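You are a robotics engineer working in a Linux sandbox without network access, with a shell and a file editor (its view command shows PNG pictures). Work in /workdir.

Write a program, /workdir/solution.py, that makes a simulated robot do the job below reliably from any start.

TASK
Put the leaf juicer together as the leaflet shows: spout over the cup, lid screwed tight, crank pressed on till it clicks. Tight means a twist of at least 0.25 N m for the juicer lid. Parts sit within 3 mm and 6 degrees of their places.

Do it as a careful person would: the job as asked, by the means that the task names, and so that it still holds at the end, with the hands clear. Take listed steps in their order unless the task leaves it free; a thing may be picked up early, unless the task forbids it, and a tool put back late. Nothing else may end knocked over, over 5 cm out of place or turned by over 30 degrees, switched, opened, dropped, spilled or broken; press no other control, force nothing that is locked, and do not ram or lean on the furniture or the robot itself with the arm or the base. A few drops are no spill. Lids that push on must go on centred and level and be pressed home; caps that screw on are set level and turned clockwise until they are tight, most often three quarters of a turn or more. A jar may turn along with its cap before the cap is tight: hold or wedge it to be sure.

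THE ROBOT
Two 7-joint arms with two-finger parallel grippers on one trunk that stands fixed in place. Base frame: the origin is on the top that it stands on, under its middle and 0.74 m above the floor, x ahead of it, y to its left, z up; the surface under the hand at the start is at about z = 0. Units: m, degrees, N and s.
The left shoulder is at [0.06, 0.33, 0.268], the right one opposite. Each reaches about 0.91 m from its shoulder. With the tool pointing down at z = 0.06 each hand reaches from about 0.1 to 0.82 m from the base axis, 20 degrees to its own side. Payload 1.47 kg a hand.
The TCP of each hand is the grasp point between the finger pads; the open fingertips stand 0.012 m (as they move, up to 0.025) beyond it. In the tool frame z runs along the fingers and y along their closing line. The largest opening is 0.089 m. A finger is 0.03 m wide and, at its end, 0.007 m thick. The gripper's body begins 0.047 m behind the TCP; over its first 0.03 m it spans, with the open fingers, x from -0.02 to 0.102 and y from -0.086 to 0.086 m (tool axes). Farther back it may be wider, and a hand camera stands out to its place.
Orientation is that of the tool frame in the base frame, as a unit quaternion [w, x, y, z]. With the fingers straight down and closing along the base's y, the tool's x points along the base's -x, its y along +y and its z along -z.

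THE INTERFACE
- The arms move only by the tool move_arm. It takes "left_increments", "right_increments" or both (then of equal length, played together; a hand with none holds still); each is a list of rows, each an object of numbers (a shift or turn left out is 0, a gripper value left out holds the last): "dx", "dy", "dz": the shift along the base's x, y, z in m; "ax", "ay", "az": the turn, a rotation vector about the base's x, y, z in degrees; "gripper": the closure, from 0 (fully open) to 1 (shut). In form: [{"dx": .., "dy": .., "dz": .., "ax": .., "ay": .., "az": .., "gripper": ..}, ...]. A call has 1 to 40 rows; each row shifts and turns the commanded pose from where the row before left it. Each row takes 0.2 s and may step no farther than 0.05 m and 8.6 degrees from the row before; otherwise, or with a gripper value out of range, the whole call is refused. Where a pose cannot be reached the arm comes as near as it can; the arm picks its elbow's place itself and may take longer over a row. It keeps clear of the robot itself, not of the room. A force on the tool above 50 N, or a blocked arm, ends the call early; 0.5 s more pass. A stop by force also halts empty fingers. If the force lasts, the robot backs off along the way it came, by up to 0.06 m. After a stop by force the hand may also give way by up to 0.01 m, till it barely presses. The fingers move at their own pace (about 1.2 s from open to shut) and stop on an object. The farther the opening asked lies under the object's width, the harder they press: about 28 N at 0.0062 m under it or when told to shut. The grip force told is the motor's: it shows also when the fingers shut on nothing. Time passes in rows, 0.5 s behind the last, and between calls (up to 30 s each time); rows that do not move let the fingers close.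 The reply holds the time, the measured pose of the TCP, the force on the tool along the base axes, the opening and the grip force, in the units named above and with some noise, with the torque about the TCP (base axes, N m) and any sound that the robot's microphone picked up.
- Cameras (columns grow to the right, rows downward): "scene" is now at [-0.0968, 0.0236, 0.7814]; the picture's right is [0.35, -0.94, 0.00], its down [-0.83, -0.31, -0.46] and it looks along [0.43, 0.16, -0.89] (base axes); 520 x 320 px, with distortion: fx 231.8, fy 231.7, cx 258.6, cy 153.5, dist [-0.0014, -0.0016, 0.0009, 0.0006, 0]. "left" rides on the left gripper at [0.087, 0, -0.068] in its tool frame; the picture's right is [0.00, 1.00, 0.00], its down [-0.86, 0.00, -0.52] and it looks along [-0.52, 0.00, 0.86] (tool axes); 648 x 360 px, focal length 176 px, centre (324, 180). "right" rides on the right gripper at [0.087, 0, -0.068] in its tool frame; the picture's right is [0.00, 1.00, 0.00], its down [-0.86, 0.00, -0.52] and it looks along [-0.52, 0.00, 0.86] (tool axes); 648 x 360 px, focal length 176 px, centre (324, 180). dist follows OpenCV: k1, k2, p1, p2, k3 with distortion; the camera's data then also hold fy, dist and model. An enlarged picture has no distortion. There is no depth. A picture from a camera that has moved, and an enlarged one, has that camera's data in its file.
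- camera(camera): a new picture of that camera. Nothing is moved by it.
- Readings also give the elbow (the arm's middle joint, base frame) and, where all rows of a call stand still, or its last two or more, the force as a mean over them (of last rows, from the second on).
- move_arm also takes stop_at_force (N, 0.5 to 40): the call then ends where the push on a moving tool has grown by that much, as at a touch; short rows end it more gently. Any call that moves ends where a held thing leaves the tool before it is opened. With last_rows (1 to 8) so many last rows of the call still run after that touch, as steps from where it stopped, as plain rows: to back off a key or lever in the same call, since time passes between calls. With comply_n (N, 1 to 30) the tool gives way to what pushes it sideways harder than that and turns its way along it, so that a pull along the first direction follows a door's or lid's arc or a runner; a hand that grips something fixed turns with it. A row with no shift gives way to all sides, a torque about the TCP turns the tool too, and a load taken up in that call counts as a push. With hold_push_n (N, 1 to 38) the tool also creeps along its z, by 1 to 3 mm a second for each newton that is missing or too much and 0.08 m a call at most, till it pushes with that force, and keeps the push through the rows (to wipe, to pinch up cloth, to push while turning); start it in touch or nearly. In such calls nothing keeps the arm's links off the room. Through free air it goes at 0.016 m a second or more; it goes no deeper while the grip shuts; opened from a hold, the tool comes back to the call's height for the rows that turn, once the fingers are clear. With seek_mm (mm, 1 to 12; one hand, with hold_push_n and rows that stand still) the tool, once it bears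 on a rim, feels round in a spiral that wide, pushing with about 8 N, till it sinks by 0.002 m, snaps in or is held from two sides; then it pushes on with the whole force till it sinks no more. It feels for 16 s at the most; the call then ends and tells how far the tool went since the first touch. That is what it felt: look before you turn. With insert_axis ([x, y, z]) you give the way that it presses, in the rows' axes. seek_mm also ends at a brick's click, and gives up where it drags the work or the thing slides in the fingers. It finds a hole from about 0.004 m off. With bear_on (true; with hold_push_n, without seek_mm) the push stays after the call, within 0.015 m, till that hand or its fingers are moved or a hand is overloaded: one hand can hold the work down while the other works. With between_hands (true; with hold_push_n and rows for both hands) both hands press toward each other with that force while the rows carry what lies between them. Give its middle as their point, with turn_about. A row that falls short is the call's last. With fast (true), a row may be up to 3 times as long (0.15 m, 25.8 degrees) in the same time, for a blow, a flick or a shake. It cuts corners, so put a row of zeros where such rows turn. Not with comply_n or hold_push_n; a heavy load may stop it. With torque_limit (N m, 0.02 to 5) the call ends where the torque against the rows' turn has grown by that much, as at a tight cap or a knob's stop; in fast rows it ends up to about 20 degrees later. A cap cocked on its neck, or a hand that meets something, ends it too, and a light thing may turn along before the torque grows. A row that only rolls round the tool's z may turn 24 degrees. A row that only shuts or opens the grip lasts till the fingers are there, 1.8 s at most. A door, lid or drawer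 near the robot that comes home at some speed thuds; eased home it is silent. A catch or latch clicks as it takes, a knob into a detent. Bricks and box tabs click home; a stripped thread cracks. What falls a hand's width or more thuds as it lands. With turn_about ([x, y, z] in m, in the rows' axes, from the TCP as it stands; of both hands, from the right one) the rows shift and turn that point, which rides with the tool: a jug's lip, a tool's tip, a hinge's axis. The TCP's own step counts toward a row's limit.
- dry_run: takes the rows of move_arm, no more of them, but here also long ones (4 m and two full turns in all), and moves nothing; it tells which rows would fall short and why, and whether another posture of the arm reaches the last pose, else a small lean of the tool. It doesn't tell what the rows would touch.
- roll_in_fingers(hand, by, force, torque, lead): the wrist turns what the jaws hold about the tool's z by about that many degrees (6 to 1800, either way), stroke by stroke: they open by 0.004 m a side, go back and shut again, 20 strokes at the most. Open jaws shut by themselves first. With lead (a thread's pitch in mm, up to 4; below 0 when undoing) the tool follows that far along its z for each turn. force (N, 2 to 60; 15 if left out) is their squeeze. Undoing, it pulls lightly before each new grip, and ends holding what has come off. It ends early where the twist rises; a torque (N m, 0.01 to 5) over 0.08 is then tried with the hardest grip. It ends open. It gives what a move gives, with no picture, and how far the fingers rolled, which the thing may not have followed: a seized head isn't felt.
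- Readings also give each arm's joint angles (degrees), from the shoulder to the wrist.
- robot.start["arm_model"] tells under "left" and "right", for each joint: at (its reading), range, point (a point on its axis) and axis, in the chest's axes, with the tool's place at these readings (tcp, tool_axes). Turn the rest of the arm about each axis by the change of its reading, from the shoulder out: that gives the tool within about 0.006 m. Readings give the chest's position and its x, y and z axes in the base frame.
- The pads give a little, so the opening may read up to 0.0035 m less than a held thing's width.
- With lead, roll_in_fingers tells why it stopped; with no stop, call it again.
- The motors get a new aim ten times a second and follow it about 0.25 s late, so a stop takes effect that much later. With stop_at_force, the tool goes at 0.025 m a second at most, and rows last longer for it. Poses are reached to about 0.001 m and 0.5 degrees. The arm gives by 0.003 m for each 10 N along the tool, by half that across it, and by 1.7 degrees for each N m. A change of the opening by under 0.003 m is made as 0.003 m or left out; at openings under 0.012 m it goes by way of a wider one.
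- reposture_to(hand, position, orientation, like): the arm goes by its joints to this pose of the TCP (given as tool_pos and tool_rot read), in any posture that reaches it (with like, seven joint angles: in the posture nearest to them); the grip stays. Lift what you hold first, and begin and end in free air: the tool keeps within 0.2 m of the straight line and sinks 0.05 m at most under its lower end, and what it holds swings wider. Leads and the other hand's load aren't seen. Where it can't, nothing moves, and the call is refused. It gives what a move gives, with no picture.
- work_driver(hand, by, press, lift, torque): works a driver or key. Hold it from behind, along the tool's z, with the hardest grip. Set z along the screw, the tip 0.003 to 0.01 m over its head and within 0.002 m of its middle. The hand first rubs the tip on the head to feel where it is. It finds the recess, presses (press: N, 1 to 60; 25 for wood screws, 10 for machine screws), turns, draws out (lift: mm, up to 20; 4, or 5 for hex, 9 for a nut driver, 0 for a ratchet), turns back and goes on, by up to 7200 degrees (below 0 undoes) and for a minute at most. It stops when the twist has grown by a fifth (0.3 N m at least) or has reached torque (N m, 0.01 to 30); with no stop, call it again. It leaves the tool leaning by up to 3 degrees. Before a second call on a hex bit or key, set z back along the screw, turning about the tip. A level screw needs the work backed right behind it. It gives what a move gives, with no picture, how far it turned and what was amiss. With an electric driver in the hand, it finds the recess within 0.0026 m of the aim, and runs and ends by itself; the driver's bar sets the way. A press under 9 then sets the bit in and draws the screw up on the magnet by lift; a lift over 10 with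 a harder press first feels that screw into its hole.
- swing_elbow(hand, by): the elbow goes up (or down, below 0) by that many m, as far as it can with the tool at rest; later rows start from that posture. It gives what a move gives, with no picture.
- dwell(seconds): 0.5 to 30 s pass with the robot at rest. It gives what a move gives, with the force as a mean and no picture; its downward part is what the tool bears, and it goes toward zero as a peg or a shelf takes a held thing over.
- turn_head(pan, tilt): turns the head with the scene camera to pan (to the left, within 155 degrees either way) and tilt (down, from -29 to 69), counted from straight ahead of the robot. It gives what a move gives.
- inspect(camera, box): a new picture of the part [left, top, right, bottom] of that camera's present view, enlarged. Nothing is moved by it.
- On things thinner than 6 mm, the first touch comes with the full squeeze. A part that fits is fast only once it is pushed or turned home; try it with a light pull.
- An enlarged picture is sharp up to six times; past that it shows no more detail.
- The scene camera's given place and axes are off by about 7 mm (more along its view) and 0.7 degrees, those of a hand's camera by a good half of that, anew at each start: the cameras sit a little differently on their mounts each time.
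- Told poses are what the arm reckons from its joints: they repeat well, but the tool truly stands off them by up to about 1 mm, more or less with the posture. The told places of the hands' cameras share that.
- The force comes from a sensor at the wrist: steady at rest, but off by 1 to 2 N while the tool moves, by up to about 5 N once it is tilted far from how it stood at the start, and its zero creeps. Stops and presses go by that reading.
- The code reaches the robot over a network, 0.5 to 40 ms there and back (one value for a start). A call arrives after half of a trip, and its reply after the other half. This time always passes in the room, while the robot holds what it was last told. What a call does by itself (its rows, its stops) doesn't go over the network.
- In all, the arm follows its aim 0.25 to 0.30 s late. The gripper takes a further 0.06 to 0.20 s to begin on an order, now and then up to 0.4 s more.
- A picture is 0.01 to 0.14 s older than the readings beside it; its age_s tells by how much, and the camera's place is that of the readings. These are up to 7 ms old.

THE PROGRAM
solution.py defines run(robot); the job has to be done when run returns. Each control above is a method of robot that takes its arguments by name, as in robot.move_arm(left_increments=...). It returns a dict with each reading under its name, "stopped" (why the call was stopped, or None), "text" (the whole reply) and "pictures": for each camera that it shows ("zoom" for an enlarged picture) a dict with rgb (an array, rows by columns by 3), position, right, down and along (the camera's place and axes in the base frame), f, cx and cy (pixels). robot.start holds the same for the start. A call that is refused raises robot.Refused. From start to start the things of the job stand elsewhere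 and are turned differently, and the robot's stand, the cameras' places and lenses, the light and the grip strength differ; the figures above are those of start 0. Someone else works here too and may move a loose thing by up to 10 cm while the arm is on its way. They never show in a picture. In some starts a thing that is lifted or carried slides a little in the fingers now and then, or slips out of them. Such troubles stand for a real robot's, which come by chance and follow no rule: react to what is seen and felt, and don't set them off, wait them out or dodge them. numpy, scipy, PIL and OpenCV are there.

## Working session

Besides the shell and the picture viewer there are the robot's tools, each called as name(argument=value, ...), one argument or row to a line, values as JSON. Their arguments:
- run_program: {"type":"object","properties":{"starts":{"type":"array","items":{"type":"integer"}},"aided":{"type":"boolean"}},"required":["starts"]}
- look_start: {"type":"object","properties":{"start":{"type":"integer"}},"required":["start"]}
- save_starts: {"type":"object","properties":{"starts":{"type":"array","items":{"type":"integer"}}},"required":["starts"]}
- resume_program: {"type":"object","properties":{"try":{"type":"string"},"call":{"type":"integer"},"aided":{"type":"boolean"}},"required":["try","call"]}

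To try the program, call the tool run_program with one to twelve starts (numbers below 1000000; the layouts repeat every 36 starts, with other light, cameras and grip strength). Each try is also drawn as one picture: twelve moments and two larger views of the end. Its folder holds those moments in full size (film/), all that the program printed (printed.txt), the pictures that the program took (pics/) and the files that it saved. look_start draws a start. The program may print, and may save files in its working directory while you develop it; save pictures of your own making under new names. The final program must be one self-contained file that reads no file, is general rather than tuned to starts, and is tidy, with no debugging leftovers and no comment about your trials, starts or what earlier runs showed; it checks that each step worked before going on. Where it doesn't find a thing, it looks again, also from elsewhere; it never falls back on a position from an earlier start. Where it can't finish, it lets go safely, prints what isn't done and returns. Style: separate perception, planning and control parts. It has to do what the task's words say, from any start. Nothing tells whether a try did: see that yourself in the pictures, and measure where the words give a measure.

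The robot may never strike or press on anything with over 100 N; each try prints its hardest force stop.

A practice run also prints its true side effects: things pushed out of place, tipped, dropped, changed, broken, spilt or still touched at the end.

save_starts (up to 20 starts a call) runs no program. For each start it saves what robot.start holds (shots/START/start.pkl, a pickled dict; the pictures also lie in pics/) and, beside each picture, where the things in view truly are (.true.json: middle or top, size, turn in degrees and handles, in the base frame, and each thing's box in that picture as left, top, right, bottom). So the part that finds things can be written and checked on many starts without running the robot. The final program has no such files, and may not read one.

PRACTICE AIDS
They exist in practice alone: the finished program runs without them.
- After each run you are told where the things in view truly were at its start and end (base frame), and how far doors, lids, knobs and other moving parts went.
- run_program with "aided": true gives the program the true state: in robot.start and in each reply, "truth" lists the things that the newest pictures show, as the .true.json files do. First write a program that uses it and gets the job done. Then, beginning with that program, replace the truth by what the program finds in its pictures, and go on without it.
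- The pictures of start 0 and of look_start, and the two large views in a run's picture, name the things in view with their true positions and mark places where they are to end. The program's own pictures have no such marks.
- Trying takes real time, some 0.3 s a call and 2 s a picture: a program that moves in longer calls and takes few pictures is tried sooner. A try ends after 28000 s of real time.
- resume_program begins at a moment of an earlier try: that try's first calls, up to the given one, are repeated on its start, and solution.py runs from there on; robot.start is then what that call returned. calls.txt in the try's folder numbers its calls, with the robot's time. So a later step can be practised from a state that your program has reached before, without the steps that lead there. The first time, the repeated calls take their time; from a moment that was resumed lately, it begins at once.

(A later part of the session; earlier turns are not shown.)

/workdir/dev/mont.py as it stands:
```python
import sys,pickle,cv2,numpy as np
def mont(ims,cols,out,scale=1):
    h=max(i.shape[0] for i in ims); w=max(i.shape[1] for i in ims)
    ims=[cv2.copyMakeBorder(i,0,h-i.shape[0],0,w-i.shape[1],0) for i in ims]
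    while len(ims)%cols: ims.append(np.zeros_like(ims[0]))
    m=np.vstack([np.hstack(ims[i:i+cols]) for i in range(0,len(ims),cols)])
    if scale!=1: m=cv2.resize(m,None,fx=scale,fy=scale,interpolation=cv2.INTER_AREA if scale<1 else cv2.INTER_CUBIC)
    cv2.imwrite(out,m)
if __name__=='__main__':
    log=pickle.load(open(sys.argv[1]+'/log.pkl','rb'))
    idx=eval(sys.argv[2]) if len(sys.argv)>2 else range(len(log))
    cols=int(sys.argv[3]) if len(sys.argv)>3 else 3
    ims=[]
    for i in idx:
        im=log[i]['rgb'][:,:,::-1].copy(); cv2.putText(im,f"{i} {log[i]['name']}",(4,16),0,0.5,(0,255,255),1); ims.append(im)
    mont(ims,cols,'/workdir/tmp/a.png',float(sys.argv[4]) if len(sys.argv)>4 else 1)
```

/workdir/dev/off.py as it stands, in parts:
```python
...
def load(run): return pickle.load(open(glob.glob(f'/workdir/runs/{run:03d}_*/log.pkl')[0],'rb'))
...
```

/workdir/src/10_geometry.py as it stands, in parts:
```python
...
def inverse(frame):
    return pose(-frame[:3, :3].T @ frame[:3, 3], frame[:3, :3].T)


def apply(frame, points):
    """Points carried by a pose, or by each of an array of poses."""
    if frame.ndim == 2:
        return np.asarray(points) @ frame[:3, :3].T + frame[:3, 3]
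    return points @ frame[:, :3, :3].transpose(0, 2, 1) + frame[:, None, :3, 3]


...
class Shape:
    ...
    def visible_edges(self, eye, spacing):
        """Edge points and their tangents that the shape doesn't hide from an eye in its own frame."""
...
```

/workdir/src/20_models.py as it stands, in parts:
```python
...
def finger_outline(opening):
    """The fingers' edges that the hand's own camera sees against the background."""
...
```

```bash
cd /workdir; cat dev/off.py; cat dev/kin0.py; cat dev/xlib.py; cat dev/mk.sh; cat tmp/c1.py
```

```text
import sys,pickle,glob
for f in ('10_geometry','30_views'): exec(open(f'/workdir/src/{f}.py').read())
sys.path.insert(0,'/workdir/dev')
from mont import mont
np.set_printoptions(precision=2,suppress=True,linewidth=170)
def load(run): return pickle.load(open(glob.glob(f'/workdir/runs/{run:03d}_*/log.pkl')[0],'rb'))
def overlay(v,items,scale=2,crop=None):
    im=cv2.resize(v.rgb[:,:,::-1],None,fx=scale,fy=scale,interpolation=cv2.INTER_CUBIC)
    al=[]
    for sh,fr in items:
        P,T=sh.visible_edges(fr,v.eye,5*v.pixel_size(fr[:3,3]),v.screens+[i for i in items if i[0] is not sh])
        uv=(v.project(apply(fr,P))+0.5)*scale-0.5; al.append(uv)
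        for u in uv[v.shows(uv/scale)]: cv2.circle(im,(int(u[0]*16),int(u[1]*16)),12,(255,255,0),-1,cv2.LINE_AA,4)
    if crop:
        uv=np.vstack(al); lo=np.maximum(uv.min(0)-20,0).astype(int); hi=(uv.max(0)+20).astype(int); im=im[lo[1]:hi[1],lo[0]:hi[0]]
    return im
from scipy.optimize import least_squares
def dimfit(build,par,free,reaches=(8,5,3,2,2),verbose=True):
    """build(par)->list of (view,shape,frame[,others]); sets lens corrections. free: {name:sigma}"""
    par=dict(par); names=list(free); p0=np.array([par[n] for n in names],float); sig=np.array([free[n] for n in names],float)
    from scipy.spatial import cKDTree
    def alledges(v,sh,fr,sp):
        P,T,_=map(np.vstack,zip(*[pc for s in sh.drawn for pc in s.edges(apply(inverse(fr),v.eye),sp)]))
        return apply(fr,P),T@fr[:3,:3].T
    for reach in reaches:
        obs=[]
        for it in build(par):
            v,sh,fr=it[:3]; sp=5*v.pixel_size(fr[:3,3])
            P,T=sh.visible_edges(fr,v.eye,sp,list(v.screens)+list(it[3:]))
            P=apply(fr,P);T=T@fr[:3,:3].T
            uv,n=v.normals(P,T); ok=v.shows(uv,4); P,T,uv,n=P[ok],T[ok],uv[ok],n[ok]
            d,cl=v.nearest_edges(uv,n,reach); obs.append((P,T,uv,n,d,cl,sp,fr))
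        def disp(p):
            out=[]
            for it,(P,T,uv,n,d,cl,sp,fr0) in zip(build(p),obs):
                v,sh,fr=it[:3]; Q,U=alledges(v,sh,fr,sp)
                P2=apply(fr@inverse(fr0),P)
                k=cKDTree(np.c_[Q,0.003*abs(U)]).query(np.c_[P2,0.003*abs(T)])[1]
                Q=Q[k]+U[k]*((P2-Q[k])*U[k]).sum(1,keepdims=True)
                out.append(((v.project(Q)-uv)*n).sum(1))
            return np.concatenate(out)
        J=np.array([disp({**par,nm:par[nm]+0.02})/0.02 for nm in names]).T
        d=np.concatenate([o[4] for o in obs]); cl=np.concatenate([o[5] for o in obs])
        x=np.zeros(len(names)); cur=np.array([par[n] for n in names])
        for k in range(15):
            r=d-J@x; c=max(reach*0.7**k,0.8); w=cl/(1+(r/c)**2)**2
            H=J.T@(J*w[:,None])*0.1+np.diag(1/sig**2)
            x=np.linalg.solve(H,J.T@(w*d)*0.1+(p0-cur)/sig**2)
        for n_,xx in zip(names,x): par[n_]+=xx
    build(par); sd=np.sqrt(np.diag(np.linalg.inv(H)))
    if verbose:
        print('inl',np.mean((abs(r)<0.8)&(cl>0.5)).round(2),'  '.join(f'{n}={par[n]:.2f}({s:.2f})' for n,s in zip(names,sd)))
    return par
def corr(p,k='c'): return twist_pose(np.array([p[f'{k}{i}'] for i in range(6)])*0.001)
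import json
def shot(s):
    st=pickle.load(open(f'/workdir/shots/{s}/start.pkl','rb')); tr={}
    for f in glob.glob(f'/workdir/shots/{s}/**/*.true.json',recursive=True):
        d=json.load(open(f))
        for t in (d if isinstance(d,list) else d.get('things',d)): tr[t['name']]=t
    return st,tr
def ortho(v,F,xs,ys,res=0.004,z=0):
    X,Y=np.meshgrid(np.arange(*xs,res),np.arange(ys[1],ys[0],-res)); P=apply(F,np.dstack([X,Y,0*X+z]))
    return cv2.remap(v.rgb[:,:,::-1],v.project(P).astype(np.float32),None,cv2.INTER_LINEAR)
def toolpose(st,h): q=st[h+'_tool_rot']; return pose(st[h+'_tool_pos'],Rotation.from_quat(q,scalar_first=True).as_matrix())
_a=np.radians(31.13); NOM=pose([0.087,0,-0.068],np.array([[0,1,0],[-np.cos(_a),0,-np.sin(_a)],[-np.sin(_a),0,np.cos(_a)]]).T)
def HV(p,lens):
    v=View(p,lens); v.told=toolpose(p['st'],p['cam'])@NOM; return v
AM={'left': {'at': [33.89, -6.86, 18.41, 98.37, 2.13, 88.14, -128.01], 'range': [[-175.0, 175.0], [-116.0, 118.0], [-175.0, 175.0], [-3.0, 181.0], [-175.0, 175.0], [-95.0, 178.0], [-175.0, 175.0]], 'point': [[0.06, 0.33, 0.0], [0.06, 0.33, 0.0], [0.031, 0.3495, 0.2909], [0.0628, 0.3082, 0.2969], [0.2723, 0.0342, 0.3632], [0.2723, 0.0342, 0.3632], [0.319, -0.0257, 0.2662]], 'axis': [[0.0, 0.0, -1.0], [0.5576, 0.8301, 0.0], [0.0991, -0.0666, -0.9928], [0.7893, 0.6128, 0.0377], [-0.6139, 0.7887, 0.0324], [0.7892, 0.6142, 0.0006], [-0.0005, -0.0003, 1.0]], 'slides': [False, False, False, False, False, False, False], 'tcp': [0.3191, -0.0257, 0.1164], 'tool_axes': [[-1.0, 0.002, -0.0005], [0.002, 1.0, 0.0003], [0.0005, 0.0003, -1.0]]}, 'right': {'at': [-49.22, -38.49, 19.74, 128.43, 12.13, 88.42, 146.15], 'range': [[-175.0, 175.0], [-116.0, 118.0], [-175.0, 175.0], [-3.0, 181.0], [-175.0, 175.0], [-95.0, 178.0], [-175.0, 175.0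]], 'point': [[0.06, -0.33, 0.0], [0.06, -0.33, 0.0], [-0.0591, -0.1919, 0.2294], [-0.0204, -0.2096, 0.2601], [0.2746, -0.3881, 0.3264], [0.2746, -0.3881, 0.3264], [0.3377, -0.4305, 0.2294]], 'axis': [[0.0, 0.0, 1.0], [0.7573, 0.6531, 0.0], [-0.4065, 0.4713, 0.7827], [0.5402, 0.8149, -0.2102], [0.8299, -0.5573, -0.0276], [0.5575, 0.8302, -0.0001], [-0.0001, -0.0001, -1.0]], 'slides': [False, False, False, False, False, False, False], 'tcp': [0.3377, -0.4305, 0.0796], 'tool_axes': [[-1.0, 0.0005, 0.0001], [0.0005, 1.0, -0.0001], [-0.0001, -0.0001, -1.0]]}}
def skew(a):
    return np.array([[0,-a[2],a[1]],[a[2],0,-a[0]],[-a[1],a[0],0]])
class Chain:
    def __init__(s,m,chest):
        P=np.array(m['point'])+chest;A=np.array(m['axis']);t=np.array(m['tcp'])+chest;T=np.array(m['tool_axes']).T
        A/=np.linalg.norm(A,axis=1)[:,None]
        for i in range(7):
            R=Rot.from_rotvec(-np.radians(m['at'][i])*A[i]).as_matrix()
            P[i+1:]=(P[i+1:]-P[i])@R.T+P[i]; A[i+1:]=A[i+1:]@R.T; t=R@(t-P[i])+P[i]; T=R@T
        s.P,s.A,s.t,s.T=P,A,t,Rot.from_matrix(T).as_matrix()
        s.K=np.array([skew(a) for a in A]); s.K2=s.K@s.K
        s.lo,s.hi=np.radians(m['range']).T
    def frames(s,q):
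        N=len(q); R=np.empty((N,8,3,3)); t=np.zeros((N,8,3)); R[:,0]=np.eye(3)
        for i in range(7):
            r=np.eye(3)+np.sin(q[:,i])[:,None,None]*s.K[i]+(1-np.cos(q[:,i]))[:,None,None]*s.K2[i]
            R[:,i+1]=R[:,i]@r; t[:,i+1]=t[:,i]+(R[:,i]-R[:,i+1])@s.P[i]
        return R,t
    def fk(s,q,jac=False):
        R,t=s.frames(q); p=R[:,7]@s.t+t[:,7]; T=R[:,7]@s.T
        if not jac: return p,T
        a=np.einsum('nijk,ik->nij',R[:,:7],s.A); o=np.einsum('nijk,ik->nij',R[:,:7],s.P)+t[:,:7]
        return p,T,np.concatenate([np.cross(a,p[:,None]-o),a],2).transpose(0,2,1)
    def ik(s,p,T,q,it=40,j3=None):
        q=np.array(q,float)
        for _ in range(it):
            pp,TT,J=s.fk(q,True)
            e=np.c_[p-pp,Rot.from_matrix(T@TT.transpose(0,2,1)).as_rotvec()]
            if j3 is not None: J[:,:,2]=0
            d=(J.transpose(0,2,1)@np.linalg.solve(J@J.transpose(0,2,1)+1e-4*np.eye(6),e[...,None]))[...,0]
            d*=np.minimum(1,0.4/(abs(d).max(1,keepdims=True)+1e-9)); q=q+d
        q=(q+np.pi)%(2*np.pi)-np.pi
        return q,np.linalg.norm(e,axis=1)
    def nat(s,p,T,j3=0):
        sg=s.A[0,2]; az=np.arctan2(p[1]-s.P[0,1],p[0]-s.P[0,0])
        yaw=np.arctan2(T[1,0],T[0,0])
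        q=np.array([[sg*az-np.radians(j3),0,np.radians(j3),2,0,1,((sg*(az-yaw))+np.pi)%(2*np.pi)-np.pi]])
        q,e=s.ik(np.array([p]),np.array([T]),q,j3=j3); return np.degrees(q[0]),e[0]
def chains(x):
    return {h:Chain(AM[h],np.array([0,0,0.268])) for h in('left','right')}
def post(x,h,p,R,j3=0):
    q,e=x.ch[h].nat(np.array(p),R,j3)
    t0=x.st['clock']; q0=np.array(x.st[h+'_joint angles'])
    try:
        r=x.upd(x.r.reposture_to(hand=h,position=[float(v) for v in p],orientation=R2q(R),like=[float(v) for v in q]))
        print('post',h,np.round(p,3),'want',np.round(q),'got',np.round(x.st[h+'_joint angles']),'dq',np.round(abs(q-q0).max()),'t',round(x.st['clock']-t0,1),'err',np.round(x.pose(h)[0]-p,4),r['stopped'] or '',[l for l in x.extra(r) if 'allow' not in l])
    except x.r.Refused as ex: print('post refused',h,np.round(p,3),np.round(q),ex)

def tip(w): return 0.012-0.04204+np.sqrt(0.055**2-(w/2-0.0089)**2)
class Job:
    def __init__(s,robot):
        s.x=X(robot); s.x.ch=chains(s.x); s.x.upd(robot.dwell(seconds=0.5)); s.x.upd(robot.camera(camera='scene'))
    def C(s,n): return np.array(s.x.truth[n]['centre'])
    def tr(s,n): t=s.x.truth[n]; print('   truth',n,t['centre'],t['yaw'],t['tilt'],{k:v for k,v in t.items() if k not in('centre','yaw','tilt','name','size')})
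    def exact(s,h,p,R): s.x.go(h,p,R); s.x.go(h,p,R)
    def pick(s,h,n,P,ztip,w,yaw,ask=0):
        x=s.x; c=s.C(n)
        post(x,h,[P[0],P[1],0.2],down(yaw))
        x.grip(h,min(0.0888,w+0.02))
        s.exact(h,[P[0],P[1],ztip+tip(w)],down(yaw))
        x.grip(h,ask); x.show(h,'pick '+n); z=x.pose(h)[0][2]
        x.go(h,[P[0],P[1],0.2],down(yaw))
        x.zoom(h,np.array([P[0],P[1],0.2-z+c[2]]),0.04,n+' own')
        return z
    def put(s,h,n,P,zb,z0,yaw,w,above,v=None,zt=0.3,rel=True,f=4):
        x=s.x
        p=x.pose(h)[0]; x.go(h,[p[0],p[1],zt])
        post(x,h,[P[0],P[1],zt],down(yaw))
        s.exact(h,[P[0],P[1],z0+zb+above],down(yaw))
        if v: x.zoom(v,np.array([P[0],P[1],zb+above+0.01]),0.045,n+' above')
        x.go(h,[P[0],P[1],z0+zb-0.006],down(yaw),step=0.004,stop_at_force=f); x.show(h,'put '+n)
        print('   bottom at',x.pose(h)[0][2]-z0)
        if not rel: return
        x.grip(h,w+0.012)
        x.go(h,[P[0],P[1],zt],down(yaw))
        x.zoom(h,np.array([P[0],P[1],zb+0.03]),0.045,n+' after'); s.tr(n)
        if v: x.zoom(v,np.array([P[0],P[1],zb+0.03]),0.045,n+' after')
import numpy as np, pickle, cv2
from scipy.spatial.transform import Rotation as Rot
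def Rz(a): return Rot.from_euler('z',a,degrees=True).as_matrix()
def Ry(a): return Rot.from_euler('y',a,degrees=True).as_matrix()
def Rx(a): return Rot.from_euler('x',a,degrees=True).as_matrix()
DOWN=np.diag([-1.,1,-1])
def down(yaw,pitch=0): return Rz(yaw)@Ry(-pitch)@DOWN
def q2R(q): return Rot.from_quat([q[1],q[2],q[3],q[0]]).as_matrix()
def R2q(R):
    q=Rot.from_matrix(R).as_quat(); return [float(q[3]),float(q[0]),float(q[1]),float(q[2])]
class X:
    def __init__(s,robot):
        s.r=robot; s.st=robot.start; s.log=[]; s.truth={}
        s.upd(robot.start)
    def upd(s,r):
        if 'left_tool_pos' in r: s.st=r
        for t in r.get('truth') or []: s.truth[t['name']]=t
        return r
    def pose(s,h): return np.array(s.st[h+'_tool_pos']),q2R(s.st[h+'_tool_rot'])
    def rows(s,h,p,R,step=0.04,ang=8,g=None):
        p0,R0=s.pose(h)
        if R is None: R=R0
        rv=Rot.from_matrix(R@R0.T).as_rotvec(degrees=True); d=np.array(p)-p0
        n=int(max(1,np.ceil(np.linalg.norm(d)/step),np.ceil(np.linalg.norm(rv)/ang)))
        rows=[dict(zip(('dx','dy','dz','ax','ay','az'),map(float,np.r_[d,rv]/n))) for _ in range(n)]
        if g is not None: rows[0]['gripper']=g
        return rows
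    def go(s,h,p,R=None,step=0.04,ang=8,g=None,**kw):
        rows=s.rows(h,p,R,step,ang,g)
        for i in range(0,len(rows),40):
            r=s.upd(s.r.move_arm(**{h+'_increments':rows[i:i+40]},**kw))
            if r['stopped']: print('STOP',r['stopped']); break
        e=np.linalg.norm(s.pose(h)[0]-p)
        if e>0.003 and not kw: print('short',h,np.round(p,3),round(e,4), s.extra(r))
        return r
    def extra(s,r):
        return [l for l in r['text'].split('\n') if not l.startswith(('left_','right_','chest','head','clock'))]
    def rel(s,h,d,**kw): return s.go(h,s.pose(h)[0]+np.array(d),None,**kw)
    def grip(s,h,w):
        g=float(np.clip(1-w/0.0888,0,1))
        return s.upd(s.r.move_arm(**{h+'_increments':[{'gripper':g}]}))
    def keep(s,p,name,cam):
        p=dict(p); p['name']=name; p['cam']=cam
        p['st']={k:v for k,v in s.st.items() if k not in('pictures','text','arm_model','truth')}
        p['truth']=dict(s.truth)
        s.log.append(p); return p
    def pic(s,cam,name=''):
        r=s.upd(s.r.camera(camera=cam)); return s.keep(r['pictures'][cam],name,cam)
    def campose(s,h):
        p,R=s.pose(h)
        a=np.radians(31.13)
        return p+R@[0.087,0,-0.068], R@np.array([[0,1,0],[-np.cos(a),0,-np.sin(a)],[-np.sin(a),0,np.cos(a)]]).T
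    def zoom(s,h,P,rad,name=''):
        c,Rc=s.campose(h); v=Rc.T@(np.array(P)-c)
        u=176.2*v[:2]/v[2]+[324,180]; hh=max(30,176.2*rad/v[2]*np.linalg.norm(v)/v[2])
        box=[max(0,u[0]-hh*1.8),max(0,u[1]-hh),min(648,u[0]+hh*1.8),min(360,u[1]+hh)]
        r=s.upd(s.r.inspect(camera=h,box=[int(b) for b in box])); return s.keep(r['pictures']['zoom'],name,h)
    def view(s,h,P,yaw,pitch,dist):
        R=down(yaw,pitch); a=np.radians(31.13)
        al=R@[-np.sin(a),0,np.cos(a)]
        return np.array(P)-al*dist-R@[0.087,0,-0.068],R
    def save(s):
        pickle.dump(s.log,open('log.pkl','wb'))
    def show(s,h,tag=''):
        st=s.st; print(tag,h,st[h+'_tool_pos'],'F',st[h+'_ft_force'],'M',st[h+'_moment'],'w',st[h+'_opening'],'g',st[h+'_grasp_force'],'q',st[h+'_joint angles'],(st['stopped'] or '')[:60],[l for l in s.extra(st) if 'allow' not in l and not l.startswith('stopped')])
#!/bin/sh
cat /workdir/dev/xlib.py /workdir/dev/kin0.py "$1" > /workdir/solution.py
import sys,pickle,glob,json
for f in ('10_geometry','20_models','30_views','50_arm'): exec(open(f'/workdir/src/{f}.py').read().split('ARM_RODS = (\n')[0] if f=='xx' else open(f'/workdir/src/{f}.py').read())
sys.path.insert(0,'/workdir/dev')
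from mont import mont
np.set_printoptions(precision=2,suppress=True,linewidth=170)
def shot(s):
    st=pickle.load(open(f'/workdir/shots/{s}/start.pkl','rb')); tr={}
    for f in glob.glob(f'/workdir/shots/{s}/**/*.true.json',recursive=True):
        d=json.load(open(f))
        for t in (d if isinstance(d,list) else d.get('things',d)): tr[t['name']]=t
    return st,tr
ims=[]
for s in range(0,36,3):
    st,tr=shot(s)
    for h in('left','right'):
        im=st['pictures'][h]['rgb'][:,:,::-1].copy(); cv2.putText(im,f'{s}{h[0]}',(4,20),0,0.7,(0,0,255),2); ims.append(im)
mont(ims,4,'/workdir/tmp/a.png',0.75)
```

```bash
cd /workdir; cat tmp/layouts.txt | head -80; ls shots/0 shots/0/pics; cat shots/0/pics/*scene*.true.json | head -120; cat dev/mont.py
```

```text
0 [0.4088, 0.4934, 0.2935] [0.3867, 0.0656, 0.3649] [20.5, 62.6] [0.0, -0.0, 0.2681]
     juice cup [0.521, 0.388, 0.026] [0.052, 0.052, 0.052] -133.0 0
     foam sieve [0.701, 0.464, 0.012] [0.054, 0.053, 0.024] 28.0 0
     spouted bowl [0.221, 0.184, 0.035] [0.084, 0.052, 0.07] 116.0 0
     strainer basket [0.056, 0.203, 0.031] [0.044, 0.044, 0.061] -150.0 0
     seal ring [0.44, 0.123, 0.005] [0.052, 0.051, 0.01] 13.0 0
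     juicer auger [0.332, 0.36, 0.053] [0.036, 0.036, 0.105] 9.0 0
     juicer lid [0.425, 0.509, 0.022] [0.06, 0.06, 0.043] -156.0 0
     juicer crank [0.563, 0.178, 0.011] [0.087, 0.022, 0.042] -4.0 90
     juicer leaflet [0.221, 0.594, 0.133] [0.42, 0.193, 0.265] 34.0 0
1 [0.4996, -0.0085, 0.3181] [0.3619, -0.5543, 0.32] [-37.6, 59.1] [-0.0, 0.0, 0.268]
     juice cup [0.168, -0.45, 0.026] [0.052, 0.052, 0.052] -176.0 0
     foam sieve [0.394, -0.396, 0.012] [0.054, 0.053, 0.024] 148.0 0
     spouted bowl [0.171, -0.214, 0.035] [0.084, 0.052, 0.07] -64.0 0
     strainer basket [0.177, -0.033, 0.031] [0.044, 0.044, 0.061] -22.0 0
     seal ring [0.204, 0.165, 0.005] [0.052, 0.051, 0.01] -83.0 0
     juicer auger [0.406, -0.148, 0.053] [0.036, 0.036, 0.105] 13.0 0
     juicer lid [0.262, -0.661, 0.022] [0.06, 0.06, 0.043] 85.0 0
     juicer crank [0.401, -0.604, 0.011] [0.087, 0.022, 0.042] 121.0 90
     juicer leaflet [0.631, -0.343, 0.133] [0.42, 0.193, 0.265] -93.0 0
2 [0.3908, -0.0236, 0.3826] [0.3661, -0.5086, 0.3752] [-24.4, 59.5] [0.0002, 0.0001, 0.268]
     juice cup [0.27, -0.4, 0.026] [0.052, 0.052, 0.052] 47.0 0
     foam sieve [0.495, -0.309, 0.012] [0.054, 0.053, 0.024] 113.0 0
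     spouted bowl [0.234, -0.106, 0.035] [0.084, 0.052, 0.07] 149.0 0
     strainer basket [0.089, -0.2, 0.031] [0.044, 0.044, 0.061] 90.0 0
     seal ring [0.274, -0.016, 0.005] [0.052, 0.051, 0.01] 148.0 0
     juicer auger [0.407, -0.138, 0.053] [0.036, 0.036, 0.105] -139.0 0
     juicer lid [0.464, -0.498, 0.022] [0.06, 0.06, 0.043] 40.0 0
     juicer crank [0.577, -0.552, 0.011] [0.087, 0.022, 0.042] 105.0 90
     juicer leaflet [0.594, -0.036, 0.133] [0.42, 0.193, 0.265] -55.0 0
3 [0.4618, -0.0151, 0.3616] [0.4208, -0.4834, 0.2756] [-25.2, 67.7] [0.0, 0.0, 0.2679]
     juice cup [0.313, -0.181, 0.026] [0.052, 0.052, 0.052] -119.0 0
     foam sieve [0.304, -0.288, 0.012] [0.054, 0.053, 0.024] 7.0 0
     spouted bowl [0.177, -0.092, 0.035] [0.084, 0.052, 0.07] 123.0 0
     strainer basket [0.22, 0.027, 0.031] [0.044, 0.044, 0.061] -137.0 0
     seal ring [0.118, 0.189, 0.005] [0.052, 0.051, 0.01] 131.0 0
     juicer auger [0.228, 0.19, 0.053] [0.036, 0.036, 0.105] 140.0 0
     juicer lid [0.244, -0.511, 0.022] [0.06, 0.06, 0.043] 157.0 0
     juicer crank [0.194, -0.686, 0.011] [0.087, 0.022, 0.042] -117.0 90
     juicer leaflet [0.529, -0.234, 0.133] [0.42, 0.193, 0.265] -82.0 0
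4 [0.4625, -0.0019, 0.3556] [0.3552, -0.3664, 0.3644] [-14.2, 64.2] [-0.0002, 0.0001, 0.268]
     juice cup [0.641, -0.305, 0.026] [0.052, 0.052, 0.052] -85.0 0
     foam sieve [0.435, -0.543, 0.012] [0.054, 0.053, 0.024] -51.0 0
     spouted bowl [0.386, -0.112, 0.035] [0.084, 0.052, 0.07] -61.0 0
     strainer basket [0.263, 0.009, 0.031] [0.044, 0.044, 0.061] 113.0 0
     seal ring [0.017, 0.145, 0.005] [0.052, 0.051, 0.01] 0.0 0
     juicer auger [0.092, 0.021, 0.053] [0.036, 0.036, 0.105] -64.0 0
     juicer lid [0.496, -0.152, 0.022] [0.06, 0.06, 0.043] 63.0 0
     juicer crank [0.445, -0.368, 0.011] [0.087, 0.022, 0.042] 44.0 90
     juicer leaflet [0.59, 0.022, 0.133] [0.42, 0.193, 0.265] -48.0 0
5 [0.3682, 0.1309, 0.3246] [0.3385, -0.1982, 0.3712] [6.8, 67.3] [0.0002, -0.0001, 0.268]
     juice cup [0.093, -0.074, 0.026] [0.052, 0.052, 0.052] -159.0 0
     foam sieve [0.03, 0.105, 0.012] [0.054, 0.053, 0.024] -71.0 0
     spouted bowl [0.269, -0.179, 0.035] [0.084, 0.052, 0.07] 68.0 0
     strainer basket [0.513, -0.088, 0.031] [0.044, 0.044, 0.061] 157.0 0
     seal ring [0.368, -0.117, 0.005] [0.052, 0.051, 0.01] -23.0 0
     juicer auger [0.378, 0.046, 0.053] [0.036, 0.036, 0.105] 78.0 0
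     juicer lid [0.109, 0.183, 0.022] [0.06, 0.06, 0.043] -130.0 0
     juicer crank [-0.044, 0.254, 0.011] [0.087, 0.022, 0.042] 138.0 90
6 [0.4623, -0.0251, 0.3518] [0.4138, -0.4894, 0.3108] [-26.1, 64.6] [-0.0001, 0.0001, 0.2678]
     juice cup [0.264, -0.458, 0.026] [0.052, 0.052, 0.052] -82.0 0
     foam sieve [0.379, -0.416, 0.012] [0.054, 0.053, 0.024] 23.0 0
     spouted bowl [0.442, -0.202, 0.035] [0.084, 0.052, 0.07] 87.0 0
     strainer basket [0.07, 0.066, 0.031] [0.044, 0.044, 0.061] -150.0 0
     seal ring [0.261, 0.077, 0.005] [0.052, 0.051, 0.01] 109.0 0
     juicer auger [0.138, -0.077, 0.053] [0.036, 0.036, 0.105] 31.0 0
     juicer lid [0.555, -0.25, 0.022] [0.06, 0.06, 0.043] 1.0 0
     juicer crank [0.343, -0.574, 0.011] [0.087, 0.022, 0.042] 123.0 90
     juicer leaflet [0.563, -0.003, 0.133] [0.42, 0.193, 0.265] -41.0 0
7 [0.3838, -0.0772, 0.3429] [0.4137, -0.4369, 0.3502] [-13.7, 59.7] [-0.0001, 0.0, 0.2681]
     juice cup [0.334, -0.466, 0.026] [0.052, 0.052, 0.052] 103.0 0
     foam sieve [0.47, -0.239, 0.012] [0.054, 0.053, 0.024] 48.0 0
     spouted bowl [0.15, -0.197, 0.035] [0.084, 0.052, 0.07] -68.0 0
     strainer basket [0.242, -0.033, 0.031] [0.044, 0.044, 0.061] -53.0 0
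     seal ring [0.135, 0.126, 0.005] [0.052, 0.051, 0.01] -60.0 0
     juicer auger [0.348, -0.1, 0.053] [0.036, 0.036, 0.105] -80.0 0
     juicer lid [0.685, -0.558, 0.022] [0.06, 0.06, 0.043] -150.0 0
     juicer crank [0.547, -0.467, 0.011] [0.087, 0.022, 0.042] 92.0 90
     juicer leaflet [0.616, -0.039, 0.133] [0.42, 0.193, 0.265] -28.0 0
8 [0.4106, 0.4919, 0.2888] [0.4628, -0.0156, 0.3421] [14.9, 65.6] [0.0, -0.0001, 0.268]
shots/0:
pics
start.pkl

shots/0/pics:
000_left.json
000_left.png
000_left.true.json
000_right.json
000_right.png
000_right.true.json
000_scene.json
000_scene.png
000_scene.true.json
{"time_s": 0.0, "things": [{"name": "juice cup", "centre": [0.521, 0.388, 0.026], "size": [0.052, 0.052, 0.052], "yaw": -133.0, "tilt": 0, "foot_top_z": [0.0, 0.052], "box": [223, 74, 237, 91]}, {"name": "foam sieve", "centre": [0.701, 0.464, 0.012], "size": [0.054, 0.053, 0.024], "yaw": 28.0, "tilt": 0, "foot_top_z": [0.0, 0.024], "box": [226, 47, 238, 58]}, {"name": "spouted bowl", "centre": [0.221, 0.184, 0.035], "size": [0.084, 0.052, 0.07], "yaw": 116.0, "tilt": 0, "foot_top_z": [0.0, 0.07], "box": [236, 147, 260, 167]}, {"name": "strainer basket", "centre": [0.056, 0.203, 0.031], "size": [0.044, 0.044, 0.061], "yaw": -150.0, "tilt": 0, "foot_top_z": [0.0, 0.061], "box": [215, 191, 231, 209]}, {"name": "seal ring", "centre": [0.44, 0.123, 0.005], "size": [0.052, 0.051, 0.01], "yaw": 13.0, "tilt": 0, "foot_top_z": [0.0, 0.01], "box": [277, 114, 290, 126]}, {"name": "juicer auger", "centre": [0.332, 0.36, 0.053], "size": [0.036, 0.036, 0.105], "yaw": 9.0, "tilt": 0, "foot_top_z": [0.0, 0.105], "box": [211, 106, 222, 127]}, {"name": "juicer lid", "centre": [0.425, 0.509, 0.022], "size": [0.06, 0.06, 0.043], "yaw": -156.0, "tilt": 0, "foot_top_z": [0.0, 0.043], "box":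 [186, 84, 202, 101]}, {"name": "juicer crank", "centre": [0.563, 0.178, 0.011], "size": [0.087, 0.022, 0.042], "yaw": -4.0, "tilt": 90, "foot_top_z": [0.0, 0.022], "box": [272, 83, 289, 100]}, {"name": "juicer leaflet", "centre": [0.221, 0.594, 0.133], "size": [0.42, 0.193, 0.265], "yaw": 34.0, "tilt": 0, "foot_top_z": [0.0, 0.265], "box": [85, 106, 153, 183]}]}import sys,pickle,cv2,numpy as np
def mont(ims,cols,out,scale=1):
    h=max(i.shape[0] for i in ims); w=max(i.shape[1] for i in ims)
    ims=[cv2.copyMakeBorder(i,0,h-i.shape[0],0,w-i.shape[1],0) for i in ims]
    while len(ims)%cols: ims.append(np.zeros_like(ims[0]))
    m=np.vstack([np.hstack(ims[i:i+cols]) for i in range(0,len(ims),cols)])
    if scale!=1: m=cv2.resize(m,None,fx=scale,fy=scale,interpolation=cv2.INTER_AREA if scale<1 else cv2.INTER_CUBIC)
    cv2.imwrite(out,m)
if __name__=='__main__':
    log=pickle.load(open(sys.argv[1]+'/log.pkl','rb'))
    idx=eval(sys.argv[2]) if len(sys.argv)>2 else range(len(log))
    cols=int(sys.argv[3]) if len(sys.argv)>3 else 3
    ims=[]
    for i in idx:
        im=log[i]['rgb'][:,:,::-1].copy(); cv2.putText(im,f"{i} {log[i]['name']}",(4,16),0,0.5,(0,255,255),1); ims.append(im)
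    mont(ims,cols,'/workdir/tmp/a.png',float(sys.argv[4]) if len(sys.argv)>4 else 1)
```

View /workdir/start0/pics/000_scene.png

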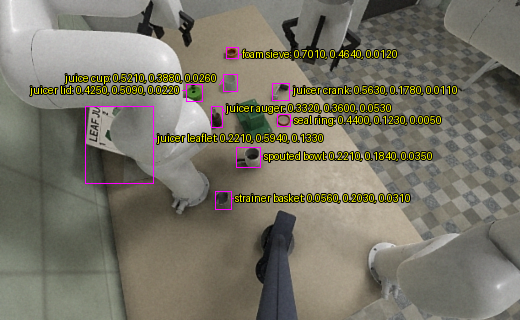

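View /workdir/tmp/sheet0.png

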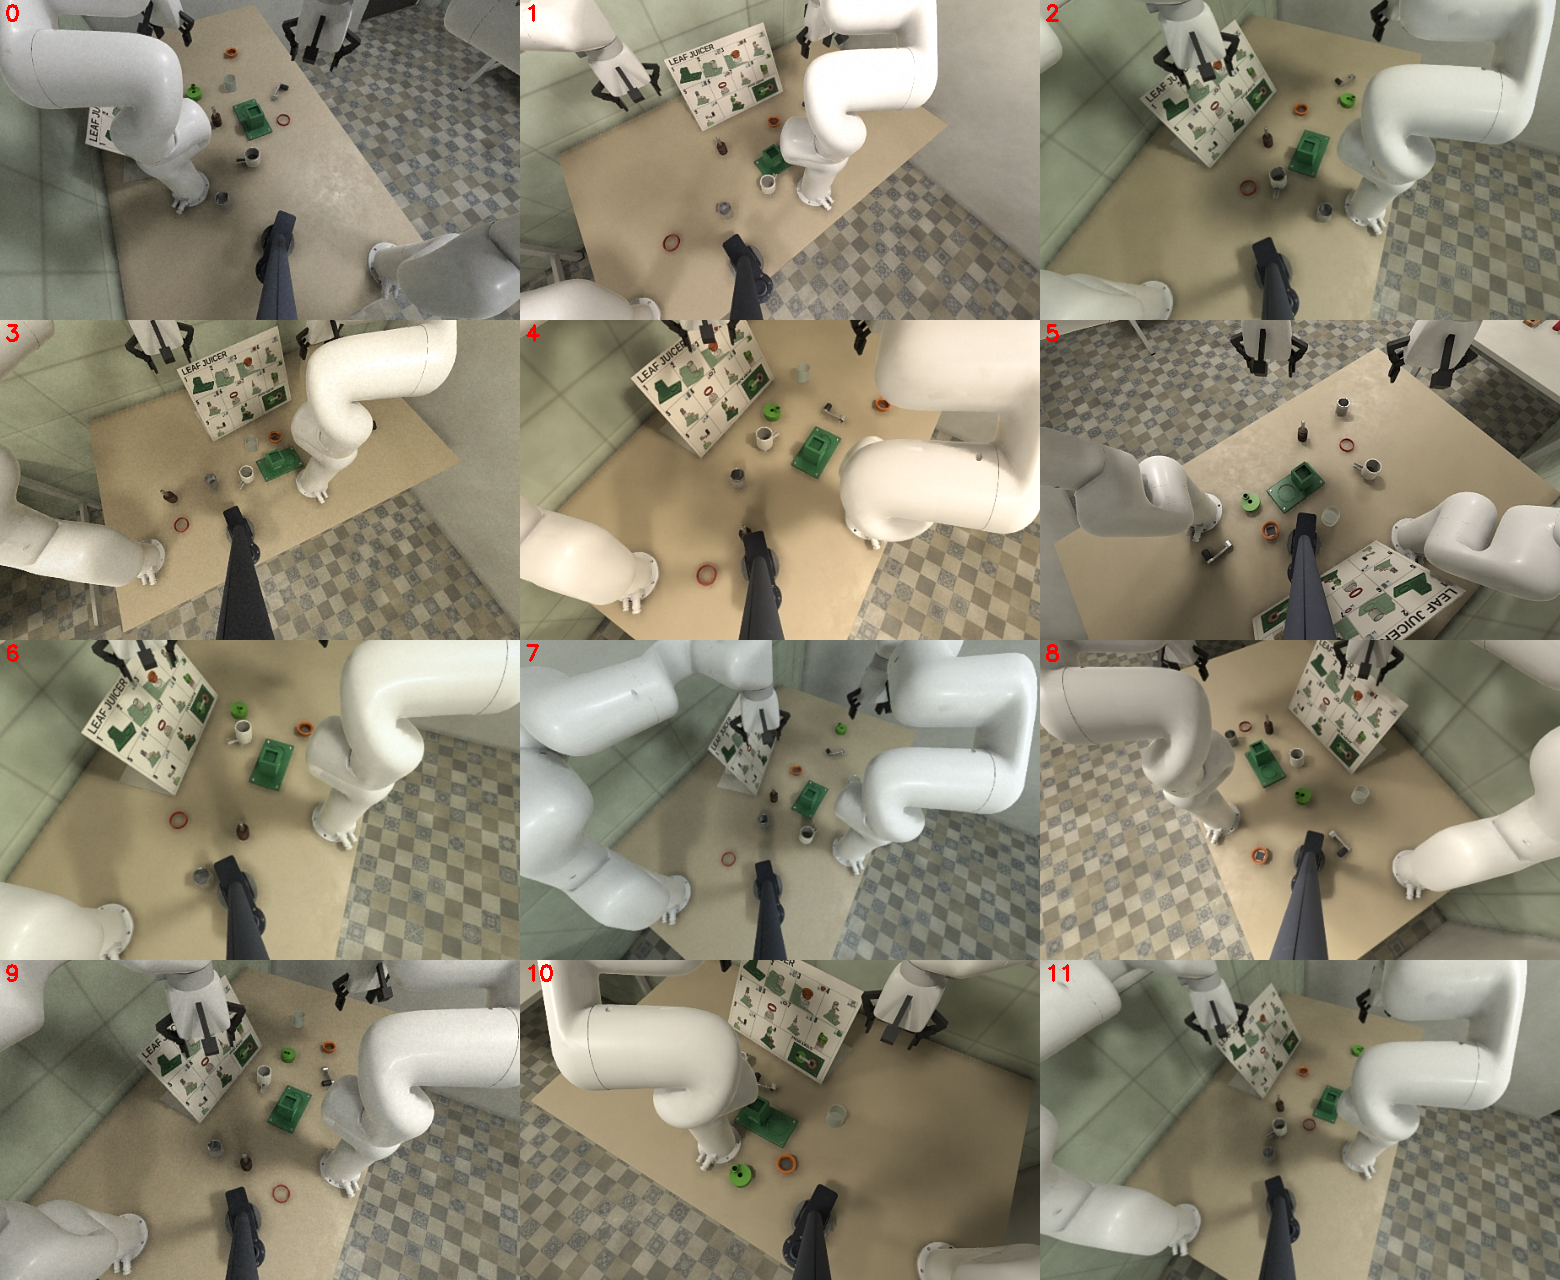

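```bash
cd /workdir; df -h . | tail -1; du -sh runs; ls runs/015_start27 runs/015_start27/pics | head -30; cat runs/015_start27/calls.txt | head -8; cat > tmp/q.py <<'E'
import pickle,numpy as np
for s in range(0,36,2):
    st=pickle.load(open(f'/workdir/shots/{s}/start.pkl','rb'))
    p=st['pictures']['scene']; print(s,p['rgb'].shape,round(p['f'],1),p.get('fy'),p['cx'],p['cy'],p.get('dist'),p.get('model'),{k:v for k,v in st['pictures']['left'].items() if k in('f','cx','cy','dist')})
print(st.keys()); print(p.keys())
E
python3 tmp/q.py; cat tmp/o.py
```

```text
/dev/vda        252G  1.8G   80G   3% /
200M	runs
runs/015_start27:
calls.txt
film
film.png
log.pkl
pics
printed.txt
solution.py

runs/015_start27/pics:
000_left.json
000_left.png
000_right.json
000_right.png
000_scene.json
000_scene.png
002_scene.json
002_scene.png
007_zoom.json
007_zoom.png
010_zoom.json
010_zoom.png
014_zoom.json
014_zoom.png
018_zoom.json
018_zoom.png
021_zoom.json
021_zoom.png
025_zoom.json
025_zoom.png
1 1.0 s dwell
2 1.1 s camera
3 4.4 s reposture_to
4 6.9 s reposture_to
5 7.9 s dwell
6 7.9 s inspect
7 9.5 s reposture_to
8 10.5 s dwell
0 (320, 520, 3) 231.8 231.7 258.6 153.5 [-0.0014 -0.0016  0.0009  0.0006  0.    ] radial {'f': 176.2, 'cx': 324.0, 'cy': 180.0}
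2 (320, 520, 3) 259.2 259.1 258.6 153.5 [-0.0014 -0.0016  0.0009  0.0006  0.    ] radial {'f': 176.2, 'cx': 324.0, 'cy': 180.0}
4 (320, 520, 3) 272.6 272.4 258.6 153.5 [-0.0014 -0.0016  0.0009  0.0006  0.    ] radial {'f': 176.2, 'cx': 324.0, 'cy': 180.0}
6 (320, 520, 3) 277.0 276.8 258.6 153.5 [-0.0014 -0.0016  0.0009  0.0006  0.    ] radial {'f': 176.2, 'cx': 324.0, 'cy': 180.0}
8 (320, 520, 3) 225.9 225.8 258.6 153.5 [-0.0014 -0.0016  0.0009  0.0006  0.    ] radial {'f': 176.2, 'cx': 324.0, 'cy': 180.0}
10 (320, 520, 3) 278.9 278.8 258.6 153.5 [-0.0014 -0.0016  0.0009  0.0006  0.    ] radial {'f': 176.2, 'cx': 324.0, 'cy': 180.0}
12 (320, 520, 3) 202.0 201.9 258.6 153.5 [-0.0014 -0.0016  0.0009  0.0006  0.    ] radial {'f': 176.2, 'cx': 324.0, 'cy': 180.0}
14 (320, 520, 3) 215.7 215.5 258.6 153.5 [-0.0014 -0.0016  0.0009  0.0006  0.    ] radial {'f': 176.2, 'cx': 324.0, 'cy': 180.0}
16 (320, 520, 3) 209.1 209.0 258.6 153.5 [-0.0014 -0.0016  0.0009  0.0006  0.    ] radial {'f': 176.2, 'cx': 324.0, 'cy': 180.0}
18 (320, 520, 3) 264.0 263.8 258.6 153.5 [-0.0014 -0.0016  0.0009  0.0006  0.    ] radial {'f': 176.2, 'cx': 324.0, 'cy': 180.0}
20 (320, 520, 3) 205.8 205.7 258.6 153.5 [-0.0014 -0.0016  0.0009  0.0006  0.    ] radial {'f': 176.2, 'cx': 324.0, 'cy': 180.0}
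22 (320, 520, 3) 208.0 207.9 258.6 153.5 [-0.0014 -0.0016  0.0009  0.0006  0.    ] radial {'f': 176.2, 'cx': 324.0, 'cy': 180.0}
24 (320, 520, 3) 223.9 223.8 258.6 153.5 [-0.0014 -0.0016  0.0009  0.0006  0.    ] radial {'f': 176.2, 'cx': 324.0, 'cy': 180.0}
26 (320, 520, 3) 250.3 250.2 258.6 153.5 [-0.0014 -0.0016  0.0009  0.0006  0.    ] radial {'f': 176.2, 'cx': 324.0, 'cy': 180.0}
28 (320, 520, 3) 223.0 222.9 258.6 153.5 [-0.0014 -0.0016  0.0009  0.0006  0.    ] radial {'f': 176.2, 'cx': 324.0, 'cy': 180.0}
30 (320, 520, 3) 227.3 227.2 258.6 153.5 [-0.0014 -0.0016  0.0009  0.0006  0.    ] radial {'f': 176.2, 'cx': 324.0, 'cy': 180.0}
32 (320, 520, 3) 277.3 277.2 258.6 153.5 [-0.0014 -0.0016  0.0009  0.0006  0.    ] radial {'f': 176.2, 'cx': 324.0, 'cy': 180.0}
34 (320, 520, 3) 266.8 266.6 258.6 153.5 [-0.0014 -0.0016  0.0009  0.0006  0.    ] radial {'f': 176.2, 'cx': 324.0, 'cy': 180.0}
dict_keys(['stopped', 'text', 'clock', 'left_tool_pos', 'left_tool_rot', 'left_ft_force', 'left_moment', 'left_opening', 'left_grasp_force', 'left_joint angles', 'left_elbow', 'right_tool_pos', 'right_tool_rot', 'right_ft_force', 'right_moment', 'right_opening', 'right_grasp_force', 'right_joint angles', 'right_elbow', 'chest position', 'chest axes', 'head pan, tilt', 'pictures', 'arm_model'])
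dict_keys(['position', 'right', 'down', 'along', 'f', 'cx', 'cy', 'fy', 'dist', 'model', 'age_s', 'rgb'])
exec(open('/workdir/dev/off.py').read()); exec(open('/workdir/src/50_arm.py').read())
def drawarm(v,arms,st,scale):
    h,w=v.rgb.shape[:2]; im=cv2.resize(v.rgb[:,:,::-1],None,fx=scale,fy=scale,interpolation=cv2.INTER_CUBIC)
    uv=np.dstack(np.meshgrid(np.arange(w),np.arange(h))).reshape(-1,2); R=v.rays(uv)
    for hd,a in arms.items():
        C=a.balls(np.radians([st[hd+'_joint angles']]))[0]-v.eye
        b=R@C.T; disc=b*b-(C*C).sum(1)+a.ball_radii**2
        t=np.where((disc>0)&(b>0),b-np.sqrt(abs(disc)),9); lab=np.where(t.min(1)<9,a.ball_links[t.argmin(1)]+1,0).reshape(h,w).astype(np.uint8)
        for l in range(1,9):
            m=cv2.resize((lab==l).astype(np.uint8)*255,im.shape[1::-1])>127
            cs,_=cv2.findContours(m.astype(np.uint8),cv2.RETR_LIST,cv2.CHAIN_APPROX_NONE)
            cv2.drawContours(im,cs,-1,[(0,0,255),(255,0,0),(0,160,0)][l%3],1)
    return im
if __name__=='__main__':
  ims=[]
  st,tr=shot(27); arms={h:Arm(st['arm_model'][h],pose(st['chest position'])) for h in('left','right')}
  print(arms['right'].points-arms['right'].shoulder, arms['right'].axes,arms['right'].home)
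  for s in (7,10,12):
    st,tr=shot(s); ims.append(drawarm(View(st['pictures']['scene'],Lens()),arms,st,1.6))
  L=load(7); lens=Lens(); lens.correction=twist_pose(np.array([5.2,-1.1,-12.3,0,0,0])*MM)
  for i in (0,2,4): ims.append(drawarm(View(L[i],lens),arms,L[i]['st'],1.3))
  mont(ims,2,'/workdir/tmp/a.png')
```

```bash
cd /workdir; cat > dev/rec.py <<'E'


# ---- development recorder ----
import pickle as _pickle, time as _time
_job_run = run
class _Rec:
    def __init__(s, robot):
        s._r = robot; s.start = robot.start; s.Refused = robot.Refused
        s._f = open('rec.pkl', 'wb'); s._put('start', {}, robot.start)
    def _put(s, name, kw, r):
        if isinstance(r, dict):
            r = dict(r)
            r['pictures'] = {c: {**p, 'rgb': cv2.imencode('.png', np.asarray(p['rgb']))[1].tobytes()} for c, p in (r.get('pictures') or {}).items()}
        _pickle.dump((name, kw, r), s._f); s._f.flush()
    def __getattr__(s, name):
        def call(**kw):
            try: r = getattr(s._r, name)(**kw)
            except s.Refused as e:
                s._put(name, kw, str(e)); print('   [refused]', name, str(e)[:300]); raise
            s._put(name, kw, r); return r
        return call
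def run(robot):
    t0 = _time.process_time()
    _job_run(_Rec(robot))
    print('cpu', round(_time.process_time() - t0, 1))
E
cat > dev/d1.py <<'E'
import numpy as np, cv2
def run(robot):
    for pan in (-115, 0, 115):
        r = robot.turn_head(pan=pan, tilt=62)
        if not r.get('pictures'): robot.camera(camera='scene')
    for g in (0.0, 0.7):
        robot.move_arm(left_increments=[{'gripper': g}], right_increments=[{'gripper': g}])
        robot.dwell(seconds=0.5)
        for h in ('left', 'right'):
            robot.inspect(camera=h, box=[204, 110, 444, 243] if g == 0 else [244, 120, 404, 209])
E
cat dev/d1.py dev/rec.py > solution.py
cat > tmp/q.py <<'E'
for f in ('10_geometry','20_models'): exec(open(f'/workdir/src/{f}.py').read())
np.set_printoptions(precision=2,suppress=True,linewidth=170)
print(CAMERA_MOUNT)
for w in (0.0888,0.0266):
    P,T=finger_outline(w).visible_edges(np.zeros(3),0.002); L=apply(inverse(CAMERA_MOUNT),P); uv=176.2*L[:,:2]/L[:,2:]+[324,180]; print(uv.min(0),uv.max(0))
E
python3 tmp/q.py
```

```text
[[ 0.   -0.86 -0.52  0.09]
 [ 1.    0.    0.    0.  ]
 [ 0.   -0.52  0.86 -0.07]
 [ 0.    0.    0.    1.  ]]
[196.3  214.86] [451.7  298.51]
[271.74 201.81] [376.26 274.63]
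```

```bash
cd /workdir; sed -i 's/\[204, 110, 444, 243\]/[168, 186, 480, 328]/; s/\[244, 120, 404, 209\]/[244, 174, 404, 302]/' dev/d1.py; cat dev/d1.py dev/rec.py > solution.py
```

```text
(no output)
```

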